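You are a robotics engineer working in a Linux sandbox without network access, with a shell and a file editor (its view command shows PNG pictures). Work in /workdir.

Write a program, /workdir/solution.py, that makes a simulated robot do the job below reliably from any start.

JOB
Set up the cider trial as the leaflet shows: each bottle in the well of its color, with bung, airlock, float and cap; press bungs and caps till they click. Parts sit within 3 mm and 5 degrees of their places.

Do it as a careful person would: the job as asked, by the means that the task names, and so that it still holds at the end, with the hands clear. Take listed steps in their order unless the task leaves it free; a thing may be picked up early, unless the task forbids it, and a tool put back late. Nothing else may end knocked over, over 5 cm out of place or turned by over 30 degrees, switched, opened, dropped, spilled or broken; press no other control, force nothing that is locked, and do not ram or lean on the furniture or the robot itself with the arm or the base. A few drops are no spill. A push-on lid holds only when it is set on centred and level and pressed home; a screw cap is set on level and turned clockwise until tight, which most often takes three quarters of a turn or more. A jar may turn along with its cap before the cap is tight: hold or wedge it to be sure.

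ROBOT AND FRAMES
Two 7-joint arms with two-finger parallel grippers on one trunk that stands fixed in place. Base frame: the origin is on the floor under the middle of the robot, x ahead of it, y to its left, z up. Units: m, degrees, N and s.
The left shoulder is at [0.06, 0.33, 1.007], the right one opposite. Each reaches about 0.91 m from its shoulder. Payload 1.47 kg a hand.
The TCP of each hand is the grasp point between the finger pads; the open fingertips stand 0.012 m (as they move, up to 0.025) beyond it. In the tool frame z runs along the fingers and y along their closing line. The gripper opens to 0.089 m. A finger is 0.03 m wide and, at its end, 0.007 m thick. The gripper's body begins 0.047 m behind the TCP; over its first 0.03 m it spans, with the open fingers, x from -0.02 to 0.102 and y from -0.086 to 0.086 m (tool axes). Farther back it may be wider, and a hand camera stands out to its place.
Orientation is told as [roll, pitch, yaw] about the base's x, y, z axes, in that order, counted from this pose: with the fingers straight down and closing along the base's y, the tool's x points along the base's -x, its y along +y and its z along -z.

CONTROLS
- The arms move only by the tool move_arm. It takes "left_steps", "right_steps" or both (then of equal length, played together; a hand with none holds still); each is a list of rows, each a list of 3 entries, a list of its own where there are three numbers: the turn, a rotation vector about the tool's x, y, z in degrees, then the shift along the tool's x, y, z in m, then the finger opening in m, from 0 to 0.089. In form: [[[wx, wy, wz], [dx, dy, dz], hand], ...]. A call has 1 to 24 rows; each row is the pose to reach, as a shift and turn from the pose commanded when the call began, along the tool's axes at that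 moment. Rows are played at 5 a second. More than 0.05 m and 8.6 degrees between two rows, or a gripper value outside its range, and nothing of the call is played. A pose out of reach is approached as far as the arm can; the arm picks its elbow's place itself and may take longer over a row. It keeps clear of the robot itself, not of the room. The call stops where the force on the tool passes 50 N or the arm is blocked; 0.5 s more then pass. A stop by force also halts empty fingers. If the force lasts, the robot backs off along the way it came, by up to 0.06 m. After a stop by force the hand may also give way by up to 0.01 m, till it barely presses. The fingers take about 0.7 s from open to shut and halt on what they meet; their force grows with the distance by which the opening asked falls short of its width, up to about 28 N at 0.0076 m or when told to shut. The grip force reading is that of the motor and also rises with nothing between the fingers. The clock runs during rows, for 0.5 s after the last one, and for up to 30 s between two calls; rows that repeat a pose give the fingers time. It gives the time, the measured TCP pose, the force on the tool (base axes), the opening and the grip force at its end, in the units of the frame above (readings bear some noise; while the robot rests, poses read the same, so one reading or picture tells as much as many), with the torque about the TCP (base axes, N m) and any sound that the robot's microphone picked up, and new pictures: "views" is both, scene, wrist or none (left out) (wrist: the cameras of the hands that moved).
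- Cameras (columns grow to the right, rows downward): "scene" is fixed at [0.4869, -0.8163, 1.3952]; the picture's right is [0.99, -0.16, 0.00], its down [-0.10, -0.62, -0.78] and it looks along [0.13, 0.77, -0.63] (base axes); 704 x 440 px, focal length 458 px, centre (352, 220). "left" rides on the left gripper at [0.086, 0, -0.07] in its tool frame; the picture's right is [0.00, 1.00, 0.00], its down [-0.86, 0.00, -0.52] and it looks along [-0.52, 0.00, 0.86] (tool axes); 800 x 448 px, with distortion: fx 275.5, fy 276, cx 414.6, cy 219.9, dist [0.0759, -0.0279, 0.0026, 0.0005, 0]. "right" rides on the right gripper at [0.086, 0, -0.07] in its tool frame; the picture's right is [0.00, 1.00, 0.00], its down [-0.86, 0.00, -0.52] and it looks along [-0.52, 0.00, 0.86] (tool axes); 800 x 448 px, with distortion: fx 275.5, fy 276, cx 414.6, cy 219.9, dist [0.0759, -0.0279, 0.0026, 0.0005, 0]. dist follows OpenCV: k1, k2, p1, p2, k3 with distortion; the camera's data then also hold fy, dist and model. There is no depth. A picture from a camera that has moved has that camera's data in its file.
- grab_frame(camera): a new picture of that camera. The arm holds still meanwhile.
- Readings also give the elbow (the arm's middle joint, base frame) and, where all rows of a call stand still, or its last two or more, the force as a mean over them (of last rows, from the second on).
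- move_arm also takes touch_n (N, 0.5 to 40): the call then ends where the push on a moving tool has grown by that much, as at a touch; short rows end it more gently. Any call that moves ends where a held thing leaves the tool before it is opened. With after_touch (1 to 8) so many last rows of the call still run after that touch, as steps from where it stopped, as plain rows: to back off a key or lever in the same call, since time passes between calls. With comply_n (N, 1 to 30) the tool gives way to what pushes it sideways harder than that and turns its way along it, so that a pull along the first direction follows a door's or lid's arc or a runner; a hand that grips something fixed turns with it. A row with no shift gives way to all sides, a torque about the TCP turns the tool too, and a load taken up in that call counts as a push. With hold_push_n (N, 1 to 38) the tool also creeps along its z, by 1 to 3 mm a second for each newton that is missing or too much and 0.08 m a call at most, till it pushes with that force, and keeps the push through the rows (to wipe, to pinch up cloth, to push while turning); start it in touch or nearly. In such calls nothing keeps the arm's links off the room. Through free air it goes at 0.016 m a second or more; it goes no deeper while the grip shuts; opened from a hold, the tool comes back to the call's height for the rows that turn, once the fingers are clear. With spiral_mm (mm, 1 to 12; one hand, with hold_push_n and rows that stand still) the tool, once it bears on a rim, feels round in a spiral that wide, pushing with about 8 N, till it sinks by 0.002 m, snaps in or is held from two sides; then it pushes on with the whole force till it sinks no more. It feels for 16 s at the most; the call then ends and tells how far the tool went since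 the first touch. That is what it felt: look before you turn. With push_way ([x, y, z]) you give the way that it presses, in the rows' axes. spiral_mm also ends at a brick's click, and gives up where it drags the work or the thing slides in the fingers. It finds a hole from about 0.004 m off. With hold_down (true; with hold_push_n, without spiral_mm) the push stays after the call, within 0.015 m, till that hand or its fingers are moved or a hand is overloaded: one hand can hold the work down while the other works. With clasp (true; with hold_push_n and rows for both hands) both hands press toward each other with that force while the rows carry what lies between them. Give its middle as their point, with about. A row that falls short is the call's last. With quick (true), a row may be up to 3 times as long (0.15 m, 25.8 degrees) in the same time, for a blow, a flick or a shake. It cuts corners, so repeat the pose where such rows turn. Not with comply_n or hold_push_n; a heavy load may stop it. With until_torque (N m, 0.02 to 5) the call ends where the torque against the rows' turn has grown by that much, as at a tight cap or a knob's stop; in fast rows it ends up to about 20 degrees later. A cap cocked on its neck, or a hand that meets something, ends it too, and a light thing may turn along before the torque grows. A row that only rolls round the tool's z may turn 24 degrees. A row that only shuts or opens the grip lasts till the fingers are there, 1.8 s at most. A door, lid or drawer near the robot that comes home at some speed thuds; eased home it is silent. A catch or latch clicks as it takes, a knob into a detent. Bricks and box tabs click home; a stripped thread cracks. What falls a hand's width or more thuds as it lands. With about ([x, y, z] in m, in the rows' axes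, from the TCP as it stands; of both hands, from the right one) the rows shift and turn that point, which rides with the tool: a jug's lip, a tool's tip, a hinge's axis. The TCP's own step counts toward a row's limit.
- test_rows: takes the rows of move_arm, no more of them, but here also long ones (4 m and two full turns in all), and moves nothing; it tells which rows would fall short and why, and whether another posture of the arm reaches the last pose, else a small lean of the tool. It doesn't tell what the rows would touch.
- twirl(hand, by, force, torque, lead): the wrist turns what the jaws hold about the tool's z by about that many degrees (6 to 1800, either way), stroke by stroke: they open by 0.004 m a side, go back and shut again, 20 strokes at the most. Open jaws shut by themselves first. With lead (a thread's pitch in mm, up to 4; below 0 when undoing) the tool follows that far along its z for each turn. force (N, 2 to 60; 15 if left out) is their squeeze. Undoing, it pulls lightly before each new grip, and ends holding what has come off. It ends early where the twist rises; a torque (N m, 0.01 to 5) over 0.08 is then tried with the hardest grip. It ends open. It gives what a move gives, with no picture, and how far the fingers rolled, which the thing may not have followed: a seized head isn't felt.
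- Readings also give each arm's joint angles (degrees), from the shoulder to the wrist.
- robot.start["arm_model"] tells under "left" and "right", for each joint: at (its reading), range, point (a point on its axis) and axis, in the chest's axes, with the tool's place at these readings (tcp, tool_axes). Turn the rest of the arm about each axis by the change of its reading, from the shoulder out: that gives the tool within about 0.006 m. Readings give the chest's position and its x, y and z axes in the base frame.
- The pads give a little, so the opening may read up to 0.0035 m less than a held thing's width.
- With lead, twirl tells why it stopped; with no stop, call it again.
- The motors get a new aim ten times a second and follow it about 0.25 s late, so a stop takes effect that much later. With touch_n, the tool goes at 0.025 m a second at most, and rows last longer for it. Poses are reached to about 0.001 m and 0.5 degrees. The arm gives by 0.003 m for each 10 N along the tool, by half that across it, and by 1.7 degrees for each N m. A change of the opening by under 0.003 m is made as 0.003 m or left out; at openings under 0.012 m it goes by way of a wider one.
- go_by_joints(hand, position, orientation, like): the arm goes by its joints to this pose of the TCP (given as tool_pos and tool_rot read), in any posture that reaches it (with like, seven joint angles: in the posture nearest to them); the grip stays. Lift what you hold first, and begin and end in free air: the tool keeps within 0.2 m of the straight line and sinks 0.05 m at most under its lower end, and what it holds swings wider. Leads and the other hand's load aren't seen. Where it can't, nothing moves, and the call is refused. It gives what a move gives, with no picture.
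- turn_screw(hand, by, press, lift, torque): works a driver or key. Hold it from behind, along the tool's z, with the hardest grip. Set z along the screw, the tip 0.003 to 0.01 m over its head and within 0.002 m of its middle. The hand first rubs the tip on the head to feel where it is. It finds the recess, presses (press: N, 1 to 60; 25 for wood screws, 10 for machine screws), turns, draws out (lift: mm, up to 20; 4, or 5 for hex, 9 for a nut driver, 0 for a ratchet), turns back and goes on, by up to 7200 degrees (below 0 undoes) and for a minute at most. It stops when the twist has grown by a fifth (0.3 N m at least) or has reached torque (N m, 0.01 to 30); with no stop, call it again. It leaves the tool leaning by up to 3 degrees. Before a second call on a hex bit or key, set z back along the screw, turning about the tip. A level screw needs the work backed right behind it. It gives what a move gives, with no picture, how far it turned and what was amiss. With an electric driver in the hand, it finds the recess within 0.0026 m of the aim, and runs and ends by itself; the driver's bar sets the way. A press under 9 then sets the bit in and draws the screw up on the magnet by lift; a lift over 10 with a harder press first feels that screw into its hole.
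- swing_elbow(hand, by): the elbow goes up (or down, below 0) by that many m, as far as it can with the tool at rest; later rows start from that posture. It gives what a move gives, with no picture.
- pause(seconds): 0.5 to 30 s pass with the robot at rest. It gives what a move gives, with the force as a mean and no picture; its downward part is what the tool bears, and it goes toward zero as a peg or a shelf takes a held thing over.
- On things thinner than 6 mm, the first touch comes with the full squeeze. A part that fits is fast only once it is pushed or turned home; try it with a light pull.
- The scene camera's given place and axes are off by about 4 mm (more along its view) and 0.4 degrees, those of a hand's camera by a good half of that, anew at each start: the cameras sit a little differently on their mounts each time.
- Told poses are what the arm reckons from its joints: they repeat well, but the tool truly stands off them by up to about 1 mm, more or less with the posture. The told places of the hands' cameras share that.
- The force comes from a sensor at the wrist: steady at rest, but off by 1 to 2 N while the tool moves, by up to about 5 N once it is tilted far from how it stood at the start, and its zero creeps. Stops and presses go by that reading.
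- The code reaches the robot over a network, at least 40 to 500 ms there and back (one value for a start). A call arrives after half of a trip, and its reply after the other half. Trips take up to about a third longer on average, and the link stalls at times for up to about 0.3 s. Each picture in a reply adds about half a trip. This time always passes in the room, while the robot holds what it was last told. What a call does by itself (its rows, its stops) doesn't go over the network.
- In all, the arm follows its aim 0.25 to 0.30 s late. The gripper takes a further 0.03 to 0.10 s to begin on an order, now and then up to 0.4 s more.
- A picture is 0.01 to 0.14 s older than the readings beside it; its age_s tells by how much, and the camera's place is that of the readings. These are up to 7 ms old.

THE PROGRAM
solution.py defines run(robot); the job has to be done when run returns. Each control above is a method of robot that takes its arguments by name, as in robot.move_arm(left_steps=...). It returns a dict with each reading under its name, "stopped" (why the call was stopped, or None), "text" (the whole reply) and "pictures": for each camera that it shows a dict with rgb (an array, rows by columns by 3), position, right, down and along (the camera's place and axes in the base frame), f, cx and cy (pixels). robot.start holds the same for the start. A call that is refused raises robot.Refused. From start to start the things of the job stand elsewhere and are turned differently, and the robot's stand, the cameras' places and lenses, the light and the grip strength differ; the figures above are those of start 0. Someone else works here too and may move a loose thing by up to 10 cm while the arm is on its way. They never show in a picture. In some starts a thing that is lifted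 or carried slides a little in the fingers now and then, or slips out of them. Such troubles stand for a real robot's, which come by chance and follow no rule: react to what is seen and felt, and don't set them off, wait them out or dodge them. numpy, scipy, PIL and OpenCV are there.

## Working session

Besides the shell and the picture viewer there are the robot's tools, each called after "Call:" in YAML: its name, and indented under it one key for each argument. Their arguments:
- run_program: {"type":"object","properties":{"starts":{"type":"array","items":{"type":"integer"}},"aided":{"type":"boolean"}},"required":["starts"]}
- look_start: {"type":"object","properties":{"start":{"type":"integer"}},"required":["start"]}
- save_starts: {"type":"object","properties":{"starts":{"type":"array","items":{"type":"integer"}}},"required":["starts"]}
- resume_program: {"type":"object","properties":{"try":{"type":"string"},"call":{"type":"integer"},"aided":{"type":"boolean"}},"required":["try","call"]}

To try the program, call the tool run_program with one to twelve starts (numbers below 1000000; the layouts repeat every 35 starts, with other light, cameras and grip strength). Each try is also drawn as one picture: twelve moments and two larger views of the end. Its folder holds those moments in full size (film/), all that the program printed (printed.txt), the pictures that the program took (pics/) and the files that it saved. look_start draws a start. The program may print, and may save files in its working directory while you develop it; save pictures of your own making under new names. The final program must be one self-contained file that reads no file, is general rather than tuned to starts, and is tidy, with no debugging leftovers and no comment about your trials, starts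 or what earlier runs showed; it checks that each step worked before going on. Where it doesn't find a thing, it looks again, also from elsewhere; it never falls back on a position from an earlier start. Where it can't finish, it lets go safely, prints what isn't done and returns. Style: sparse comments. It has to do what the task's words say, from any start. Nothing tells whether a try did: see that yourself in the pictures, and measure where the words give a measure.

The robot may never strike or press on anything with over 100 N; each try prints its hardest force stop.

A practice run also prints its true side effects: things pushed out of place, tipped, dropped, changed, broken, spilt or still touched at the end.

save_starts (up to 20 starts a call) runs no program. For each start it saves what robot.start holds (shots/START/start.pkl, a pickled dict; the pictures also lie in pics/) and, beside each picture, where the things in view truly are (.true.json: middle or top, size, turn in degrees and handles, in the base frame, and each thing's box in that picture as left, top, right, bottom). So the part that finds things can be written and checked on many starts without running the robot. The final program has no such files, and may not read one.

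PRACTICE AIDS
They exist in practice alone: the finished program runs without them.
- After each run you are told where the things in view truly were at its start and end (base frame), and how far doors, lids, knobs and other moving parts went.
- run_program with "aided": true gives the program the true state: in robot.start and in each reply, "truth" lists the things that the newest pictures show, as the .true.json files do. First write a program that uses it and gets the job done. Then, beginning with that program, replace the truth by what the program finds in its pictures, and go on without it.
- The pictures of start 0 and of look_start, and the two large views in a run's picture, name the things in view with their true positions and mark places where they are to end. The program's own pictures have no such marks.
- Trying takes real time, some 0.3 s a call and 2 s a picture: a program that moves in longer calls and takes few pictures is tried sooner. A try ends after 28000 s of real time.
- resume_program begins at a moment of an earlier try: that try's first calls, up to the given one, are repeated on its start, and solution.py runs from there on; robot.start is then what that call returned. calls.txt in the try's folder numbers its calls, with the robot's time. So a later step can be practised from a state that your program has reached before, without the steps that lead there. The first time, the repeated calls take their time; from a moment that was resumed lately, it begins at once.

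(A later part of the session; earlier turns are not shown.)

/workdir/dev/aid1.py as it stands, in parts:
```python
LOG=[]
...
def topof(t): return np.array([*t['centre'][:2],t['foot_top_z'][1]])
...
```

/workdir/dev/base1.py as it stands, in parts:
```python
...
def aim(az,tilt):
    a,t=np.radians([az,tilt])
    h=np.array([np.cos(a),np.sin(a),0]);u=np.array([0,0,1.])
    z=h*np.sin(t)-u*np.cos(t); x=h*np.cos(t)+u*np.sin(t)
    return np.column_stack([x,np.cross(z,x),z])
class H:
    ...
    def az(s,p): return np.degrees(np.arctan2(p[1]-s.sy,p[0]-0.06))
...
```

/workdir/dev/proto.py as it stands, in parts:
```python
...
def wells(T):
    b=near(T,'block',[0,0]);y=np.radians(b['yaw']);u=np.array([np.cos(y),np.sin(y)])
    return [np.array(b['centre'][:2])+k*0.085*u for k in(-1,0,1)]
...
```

```bash
cd /workdir; cat dev/aid1.py; cat dev/cam.py
```

```text
LOG=[]
class Spy:
    def __init__(s,r): s.r=r;s.start=r.start;s.tag='';s.truth=r.start['truth'];s.heard=''
    def __getattr__(s,k):
        f=getattr(s.r,k)
        def g(**kw):
            r=f(**kw);s.truth=r['truth']
            for l in r['text'].split('\n'):
                if l.startswith('heard'): s.heard+=l;print('      ',s.tag,l)
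            e={a:b for a,b in r.items() if a not in('pictures','text')};e['call']=k;e['tag']=s.tag
            e['pics']={c:{a:b for a,b in p.items() if a!='rgb'} for c,p in r['pictures'].items()}
            for c,p in r['pictures'].items():
                fn='p%03d_%s.jpg'%(len(LOG),c);e['pics'][c]['file']=fn;cv2.imwrite(fn,p['rgb'][:,:,::-1],[1,97])
            LOG.append(e);return r
        return g
K={'bottle':(0.034,0.135,0.022,0.884),'bung':(0.036,0.028,0.011,0.896),'airlock':(0.033,0.079,0.03,0.951),'float':(0.0255,0.042,0.014,0.941),'cap':(0.039,0.012,0.0095,0.955)}
NAME={'bottle':'bottle','bung':'rubber bung','airlock':'airlock','float':'airlock float','cap':'dust cap'}
def things(T,kind): return [t for t in T if t['name'].endswith(NAME[kind])]
def nearest(T,kind,p): return min(things(T,kind),key=lambda t:np.linalg.norm(np.array(t['centre'])[:len(p)]-p))
def topof(t): return np.array([*t['centre'][:2],t['foot_top_z'][1]])
def margin(h,p,tilt):
    t=np.radians(tilt);zw=p[2]+0.247*np.cos(t)-0.076*np.sin(t)-1.007
    return np.sqrt(0.6488**2-zw**2)+0.247*np.sin(t)+0.076*np.cos(t)-np.hypot(p[0]-0.06,p[1]-h.sy)
def tilt_for(h,pts):
    for t in (30,35,40,45):
        if min(margin(h,p,t) for p in pts)>0.022: return t
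def look_tcp(top,R,height):
    return np.array(top)+height*UP-R@np.array([0.086,0,-0.07])
def run(robot):
    robot=Spy(robot)
    try: job(robot)
    finally: pickle.dump(LOG,open('log.pkl','wb'))
def job(robot):
    L,Rr=H(robot,'left'),H(robot,'right');hands=[L,Rr]
    for h in hands: h.log=lambda t:0
    def tag(t): robot.tag=t
    def park(h):
        p=np.array([0.5,h.sy*1.45,1.06]);h.go([*h.cmd[0][:2],max(h.cmd[0][2],1.03)]);h.go(p,aim(h.az(p),30),step=0.04)
    def use(h):
        o=hands[1-hands.index(h)]
        if abs(o.cmd[0][1])<0.42 or o.cmd[0][0]>0.52: park(o)
    tag('start')
    for h in hands:
        h.joints([0.58,h.sy,1.05],aim(0,30),[0,0,0,130,0,0,0])
    for h in hands:
        use(h)
        for p,t in (([0.58,h.sy,1.05],45),([0.62,h.sy*0.15,1.0],45)):
            h.go(p,aim(h.az(p),t));tag('over');h.snap()
        W=wells(robot.truth);c=np.array([*W[1],0.775]);R=aim(h.az(c),45)
        h.go(look_tcp(c-0.05*R[:,2]*[1,1,0],R,0.18),R);tag('block');h.snap()
        h.go([*h.cmd[0][:2],1.0])
    def pick(h,kind,top,tilt,safe):
        w,ht,depth,_=K[kind];R=aim(h.az(top),tilt);op=w+0.022
        h.go([*h.cmd[0][:2],max(safe,h.cmd[0][2])])
        for i in range(4):
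            p=look_tcp(top,R,0.17);tag(kind+' approach')
            if i==0: h.go([*p[:2],safe],R,gap=0.089,step=0.04)
            h.go(p,R);tag(kind+' nadir');h.snap()
            t=nearest(robot.truth,kind,top);d=np.linalg.norm(topof(t)-top);top=topof(t)
            if d>0.004: print('   MOVED',kind,round(d,3),t['centre'],t['tilt']);h.go([*h.cmd[0][:2],safe]);R=aim(h.az(top),tilt);continue
            p=tcp_for(top,R,w,depth);tag(kind+' pre')
            h.go(p+[0,0,depth+0.008],gap=op);h.snap()
            t=nearest(robot.truth,kind,top);d=np.linalg.norm(topof(t)-top);top=topof(t)
            if d>0.004: print('   MOVED late',kind,round(d,3),t['centre'],t['tilt']);continue
            tag(kind+' down');h.go(p,step=0.005);h.go(gap=0.,hold=2);tag(kind+' shut');h.snap()
            break
        def inhand():
            P,Rm=h.pose();t=nearest(robot.truth,kind,P-[0,0,ht/2]);return (1000*(np.array(t['centre'])-P)@aim(h.az(P),0)*[1,1,-1]),t['tilt']
        ref=inhand()
        def check(tg):
            a=inhand()
            if np.abs(a[0]-ref[0]).max()>1.9 or a[1]>1: print('   SLIP',kind,tg,(a[0]-ref[0]).round(1),'tilt',a[1],'gap',h.get('finger_gap'),'t',h.last['time_s'],h.last['stopped'])
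            return np.abs(a[0]-ref[0]).max()<20 and h.get('finger_gap')>0.015
        check('shut');tag(kind+' lift');h.by([0,0,0.03],step=0.01)
        if check('lift1'):
            h.go([*p[:2],safe])
            if check('lift2'): return check
        h.cmd=h.pose();tag(kind+' lost');h.snap();h.go([*p[:2],safe],gap=0.089);h.snap()
    def carry(h,kind,top,target,tilt,safe,seat):
        w,ht,depth,_=K[kind]
        for i in range(3):
            check=pick(h,kind,top,tilt,safe)
            if not check:
                t=nearest(robot.truth,kind,top);print('   LOST',t['centre'],t['tilt'],'from',top);top=topof(t)
                if t['tilt']>20: return
                continue
            R=aim(h.az(target),tilt);p=tcp_for([*target[:2],target[2]+ht],R,w,depth);tag(kind+' carry')
            back=aim(h.az(target),0)[:,0]*-0.055
            h.go([*(p+back)[:2],safe],R);ok=check('carry')
            if ok:
                h.go(p+back+[0,0,0.02]);tag(kind+' target');h.snap();ok=check('target')
            if not ok:
                h.cmd=h.pose();tag(kind+' lost');h.snap();h.go([*h.cmd[0][:2],safe],gap=0.089);h.snap()
                t=nearest(robot.truth,kind,h.cmd[0][:2]);print('   LOST in carry',t['centre'],t['tilt']);top=topof(t)
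                if t['tilt']>20: return
                continue
            break
        else: return
        if seat:
            W2=min(wells(robot.truth),key=lambda w:np.linalg.norm(w-target[:2]))
            if np.linalg.norm(W2-target[:2])>0.004: print('   BLOCK MOVED',W2,target)
            p[:2]+=W2-target[:2];target=np.array([*W2,target[2]])
        tag(kind+' above');h.go(p+[0,0,0.02]);h.go(p+[0,0,0.005]);check('above')
        t=nearest(robot.truth,kind,p-[0,0,ht/2]);d=target[:2]-t['centre'][:2]
        if np.linalg.norm(d)>0.0012: h.by([*d,0]);p[:2]+=d
        dz=target[2]-t['foot_top_z'][0]+0.005
        if abs(dz)>0.002: p[2]+=dz
        h.snap();f0=h.get('contact_force');tag(kind+' insert');robot.heard=''
        sink={'bottle':0.031,'bung':0.024,'airlock':0.027,'float':0.024,'cap':0.012}[kind] if seat else (0.005 if kind=='bottle' else 0.001)
        a=aim(h.az(target),0)[:,0]
        h.go(p-[0,0,sink]-a*(0.002 if kind=='bung' and seat else 0),step=0.002)
        print('  ',kind,h.n,'tilt',tilt,'sank %.1f'%(1000*(p[2]-h.pose()[0][2])),'F',(h.get('contact_force')-f0).round(1),h.last['stopped'] or '')
        if kind!='bottle': h.go([*h.cmd[0][:2],h.pose()[0][2]-0.001])
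        tag(kind+' open');h.go(gap=w+0.022,hold=2);h.go(p+[0,0,0.01+depth*0.5])
        top=topof(nearest(robot.truth,kind,[*target[:2],target[2]]))
        h.go(look_tcp(top,R,0.16),gap=0.089 if kind in('bottle','airlock','float') else h.gap);tag(kind+' placed');h.snap()
        t=nearest(robot.truth,kind,top);print('     at',t['centre'],t['tilt'],t['foot_top_z'])
        h.go([*h.cmd[0][:2],max(safe,h.cmd[0][2])])
        return topof(t)
    def press(kind,top,safe):
        h=max(hands,key=lambda h:margin(h,top,30));use(h);tilt=tilt_for(h,[top+[0,0,0.08]]);R=aim(h.az(top),tilt)
        tag(kind+' press');h.go([*h.cmd[0][:2],max(safe,h.cmd[0][2])])
        p=look_tcp(top,R,0.16);h.go([*p[:2],safe],R,gap=0.06,step=0.04);h.go(p);tag(kind+' presslook');h.snap();tag(kind+' press')
        top=topof(nearest(robot.truth,kind,top));p=tcp_for(top,R,0.0,0.0,0.0)
        h.go(p+[0,0,0.02],gap=0.,hold=2);h.go(p+[0,0,0.003]);f0=h.get('contact_force');a=aim(h.az(top),0)[:,0];out=[]
        for i in range(14):
            F=h.get('contact_force')-f0
            h.by(np.array([F[0]*0.0002,F[1]*0.0003,-0.004])-(0.0006*a if i else 0),step=0.002)
            out.append('%.0f/%.1f/%.1f'%((h.get('contact_force')-f0)[2],(h.get('contact_force')-f0)@a,1000*(h.pose()[0][2]-p[2])))
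            if robot.heard or h.last['stopped']: break
        print('   PRESS',kind,h.n,'r %.2f'%np.hypot(p[0]-.06,p[1]-h.sy),' '.join(out),h.last['stopped'] or '')
        h.go(p+[0,0,0.01],step=0.01);h.go(look_tcp(top,R,0.16),gap=0.06,hold=3);tag(kind+' pressed');h.snap()
        t=nearest(robot.truth,kind,top);print('     at',t['centre'],t['tilt'],t['foot_top_z'])
        h.go([*h.cmd[0][:2],max(safe,h.cmd[0][2])])
    T0=robot.start['truth'];W=wells(T0)
    for kind,entry,safe in (('bottle',0.775,1.04),('bung',0.884,0.96),('airlock',0.896,1.05),('float',0.951,1.03),('cap',0.951,1.01)):
        src=sorted(things(T0,kind),key=lambda t:t['centre'][0])
        for t,k in zip(src,(2,0,1) if kind in('bottle','bung') else (0,1,2)):
            print(kind,k,'t',LOG[-1]['time_s'])
            top=topof(t);target=np.array([*W[k],entry]);far=np.array([*W[k],safe])
            opts=[(tilt_for(h,[top,[*top[:2],safe],far]),i) for i,h in enumerate(hands)];opts=[o for o in opts if o[0]]
            if not opts:
                use(L);spot=np.array([0.6,0.02,0.74]);top=carry(L,kind,top,spot,30,safe,False)
                if top is None: return
                opts=[(tilt_for(Rr,[top,far]),1)]
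            tilt,i=min(opts);use(hands[i])
            top=carry(hands[i],kind,top,target,tilt,safe,True)
            if top is None: return
            if kind in('bung','cap') and not robot.heard: press(kind,top,safe)
    for h in hands: park(h)
import numpy as np, cv2, json
def loadpic(f):
    d=json.load(open(f[:-4]+'.json'));d={k:(np.array(v) if isinstance(v,list) else v) for k,v in d.items()}
    d['rgb']=cv2.imread(f)[:,:,::-1].copy();return d
def proj(c,P):
    P=np.asarray(P,float)-c['position'];R=np.array([c['right'],c['down'],c['along']])
    q=P@R.T;x,y=q[...,0]/q[...,2],q[...,1]/q[...,2]
    if 'dist' in c:
        k1,k2,p1,p2,k3=c['dist'];r=x*x+y*y;g=1+k1*r+k2*r*r+k3*r**3
        x,y=x*g+2*p1*x*y+p2*(r+2*x*x),y*g+p1*(r+2*y*y)+2*p2*x*y
    return np.stack([c['f']*x+c['cx'],c.get('fy',c['f'])*y+c['cy']],-1)
def side(c,xy,z0,z1,w=0.04,res=0.0002):
    "picture laid on the upright plane through xy that faces the camera"
    d=np.array(xy)-c['position'][:2];d/=np.linalg.norm(d);r=np.array([d[1],-d[0],0])
    U,Z=np.meshgrid(np.arange(-w,w,res),np.arange(z1,z0,-res))
    P=np.r_[xy,0]+U[...,None]*r+Z[...,None]*np.array([0,0,1.])
    uv=proj(c,P).astype(np.float32);return cv2.remap(c['rgb'],uv[...,0],uv[...,1],cv2.INTER_CUBIC)
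def top(c,xy,z,w=0.04,res=0.0002):
    Y,X=np.meshgrid(np.arange(w,-w,-res),np.arange(w,-w,-res))
    P=np.stack([X+xy[0],Y+xy[1],X*0+z],-1)
    uv=proj(c,P).astype(np.float32);return cv2.remap(c['rgb'],uv[...,0],uv[...,1],cv2.INTER_CUBIC)
def grid(im,res=0.0002,every=0.01):
    im=im.copy();n=int(round(every/res))
    for i in range(0,im.shape[0],n):
        for j in range(0,im.shape[1],n): im[max(i-2,0):i+3,j]=(255,0,255);im[i,max(j-2,0):j+3]=(255,0,255)
    return im
def save(f,im): cv2.imwrite(f,np.ascontiguousarray(im[:,:,::-1]))
```

```bash
cd /workdir; head -c 9000 runs/016_start22/printed.txt; echo; ls runs/016_start22 | head -20
```

```text
bottle 2 t 39.8
   bottle left tilt 30 sank -0.5 F [-1.5  1.4  8.5] 
     at [0.601, 0.02, 0.807] 0 [0.74, 0.875]
   SLIP bottle lift1 [ -0.7  -1.4 -30.2] tilt 0 gap 0.0045 t 102.2 stopped in row 5 (right hand): the held thing left the tool; the commanded pose is now the measured one
   LOST [0.6, 0.02, 0.807] 0 from [0.601 0.02  0.875]
   bottle right tilt 35 sank 25.7 F [-0.9  1.4  6.8] 
     at [0.832, -0.156, 0.816] 0 [0.749, 0.884]
bottle 0 t 145.0
   bottle left tilt 40 sank 25.1 F [-1.5 -0.6  6.9] 
     at [0.799, 0.012, 0.816] 0 [0.749, 0.884]
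bottle 1 t 187.3
   bottle left tilt 30 sank -1.7 F [-2.1 -0.3  9.6] 
     at [0.601, 0.02, 0.807] 0 [0.74, 0.875]
   bottle right tilt 35 sank 26.2 F [-1.1  0.5  7.5] 
     at [0.815, -0.072, 0.816] 0 [0.749, 0.884]
bung 2 t 268.8
   bung right tilt 30 sank 10.5 F [-2.4  0.1 12.8] 
     at [0.831, -0.156, 0.887] 2 [0.872, 0.902]
       bung press heard: snap
   PRESS bung right r 0.79 0/-0.2/-0.6 3/-0.5/-2.6 6/0.8/-3.5 9/0.3/-3.6 12/-0.3/-3.7 15/-2.0/-4.0 17/-0.0/-4.6 20/-1.9/-5.2 20/1.0/-8.5 
     at [0.831, -0.156, 0.882] 1 [0.868, 0.897]
bung 0 t 335.2
   bung left tilt 35 sank 9.4 F [-2.9  0.5 11.6] 
     at [0.798, 0.011, 0.888] 1 [0.873, 0.902]
       bung press heard: snap
   PRESS bung left r 0.80 0/-0.1/0.4 3/1.0/-1.9 6/-0.9/-2.6 9/-0.3/-2.7 11/0.1/-2.7 15/-1.3/-2.9 18/-0.8/-3.4 20/-2.6/-3.6 23/-1.8/-4.0 25/-0.7/-4.4 25/2.5/-8.2 
     at [0.798, 0.011, 0.882] 0 [0.868, 0.896]
bung 1 t 408.6
   bung left tilt 30 sank -1.6 F [-1.1  0.8  4.2] 
     at [0.601, 0.021, 0.754] 0 [0.74, 0.768]
   bung right tilt 30 sank 10.4 F [-2.3 -0.3 12.6] 
     at [0.815, -0.072, 0.887] 1 [0.873, 0.901]
       bung press heard: snap
   PRESS bung right r 0.80 0/-0.2/-0.8 3/-0.7/-2.7 6/1.1/-2.7 10/-0.3/-2.8 12/-0.2/-2.9 15/-0.8/-3.4 18/-0.5/-4.1 19/-0.5/-7.4 
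     at [0.815, -0.072, 0.882] 2 [0.868, 0.897]
airlock 0 t 512.0
   airlock left tilt 40 sank 21.8 F [-1.   0.4  3.9] 
     at [0.799, 0.011, 0.912] 0 [0.872, 0.951]
airlock 1 t 559.6
   airlock right tilt 35 sank 23.8 F [-1.  -0.5  3.4] 
     at [0.815, -0.073, 0.912] 1 [0.872, 0.952]
airlock 2 t 602.3
   airlock right tilt 35 sank 24.0 F [-1.1 -0.4  3.7] 
     at [0.831, -0.156, 0.912] 1 [0.872, 0.952]
float 0 t 639.0
   float right tilt 40 sank 24.2 F [-0.2  0.3  0.1] 
     at [0.799, 0.012, 0.92] 0 [0.899, 0.941]
float 1 t 678.3
   float right tilt 35 sank 24.4 F [ 0.2 -0.5 -0.1] 
     at [0.815, -0.073, 0.92] 1 [0.899, 0.942]
float 2 t 719.1
   float right tilt 35 sank 23.8 F [0.2 0.4 0.7] 
     at [0.83, -0.157, 0.92] 1 [0.899, 0.942]
cap 0 t 757.5
   cap right tilt 40 sank 6.7 F [-1.1 -0.3  4.7] 
     at [0.798, 0.011, 0.95] 0 [0.944, 0.956]
       cap press heard: snap
   PRESS cap left r 0.80 0/-0.3/0.3 4/-0.1/-0.1 7/0.5/-0.3 10/-0.6/-0.4 12/0.1/-0.5 16/0.1/-0.7 18/0.9/-1.8 
     at [0.798, 0.011, 0.949] 0 [0.943, 0.955]
cap 1 t 828.4
   cap right tilt 35 sank 6.7 F [ 0.  -0.7  5.5] 
     at [0.815, -0.073, 0.951] 1 [0.944, 0.957]
       cap press heard: snap
   PRESS cap right r 0.80 0/-0.1/-1.1 3/0.2/-1.3 6/0.0/-1.4 9/0.2/-1.4 12/-0.3/-1.5 14/0.3/-2.7 
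     at [0.814, -0.073, 0.949] 1 [0.943, 0.956]
cap 2 t 891.8
       cap carry heard: thud
   SLIP cap carry [ -17.7   -4.7 -230.3] tilt 178 gap 0.0 t 910.6 stopped in row 3 (right hand): the held thing left the tool; the commanded pose is now the measured one
   LOST in carry [0.755, -0.332, 0.754] 180

calls.txt
film
film.png
log.pkl
p005_left.jpg
p007_left.jpg
p009_left.jpg
p014_right.jpg
p016_right.jpg
p018_right.jpg
p025_left.jpg
p027_left.jpg
p030_left.jpg
p035_left.jpg
p039_left.jpg
p044_left.jpg
p051_right.jpg
p053_right.jpg
p056_right.jpg
p058_right.jpg
```

```bash
cd /workdir; df -h . | tail -1; python3 - <<'E'
s=open('dev/aid1.py').read()
s=s.replace("""            print(kind,k,'t',LOG[-1]['time_s'])
            top=topof(t);""","""            if k in dead: continue
            print(kind,k,'t',LOG[-1]['time_s'])
            top=topof(t);""")
s=s.replace("T0=robot.start['truth'];W=wells(T0)","T0=robot.start['truth'];W=wells(T0);dead=set()")
s=s.replace("""                if top is None: return
                opts""","""                if top is None: dead.add(k);continue
                opts""")
s=s.replace("""            if top is None: return
            if kind in""","""            if top is None: dead.add(k);continue
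            if kind in""")
s=s.replace("R=aim(h.az(top),tilt);continue","R=aim(h.az(top),tilt);continue")
open('dev/aid1.py','w').write(s)
E
cat dev/base1.py dev/proto.py dev/aid1.py > solution.py; tail -22 solution.py
```

```text
/dev/vda        252G  1.8G   80G   3% /
            if robot.heard or h.last['stopped']: break
        print('   PRESS',kind,h.n,'r %.2f'%np.hypot(p[0]-.06,p[1]-h.sy),' '.join(out),h.last['stopped'] or '')
        h.go(p+[0,0,0.01],step=0.01);h.go(look_tcp(top,R,0.16),gap=0.06,hold=3);tag(kind+' pressed');h.snap()
        t=nearest(robot.truth,kind,top);print('     at',t['centre'],t['tilt'],t['foot_top_z'])
        h.go([*h.cmd[0][:2],max(safe,h.cmd[0][2])])
    T0=robot.start['truth'];W=wells(T0);dead=set()
    for kind,entry,safe in (('bottle',0.775,1.04),('bung',0.884,0.96),('airlock',0.896,1.05),('float',0.951,1.03),('cap',0.951,1.01)):
        src=sorted(things(T0,kind),key=lambda t:t['centre'][0])
        for t,k in zip(src,(2,0,1) if kind in('bottle','bung') else (0,1,2)):
            if k in dead: continue
            print(kind,k,'t',LOG[-1]['time_s'])
            top=topof(t);target=np.array([*W[k],entry]);far=np.array([*W[k],safe])
            opts=[(tilt_for(h,[top,[*top[:2],safe],far]),i) for i,h in enumerate(hands)];opts=[o for o in opts if o[0]]
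            if not opts:
                use(L);spot=np.array([0.6,0.02,0.74]);top=carry(L,kind,top,spot,30,safe,False)
                if top is None: dead.add(k);continue
                opts=[(tilt_for(Rr,[top,far]),1)]
            tilt,i=min(opts);use(hands[i])
            top=carry(hands[i],kind,top,target,tilt,safe,True)
            if top is None: dead.add(k);continue
            if kind in('bung','cap') and not robot.heard: press(kind,top,safe)
    for h in hands: park(h)
```

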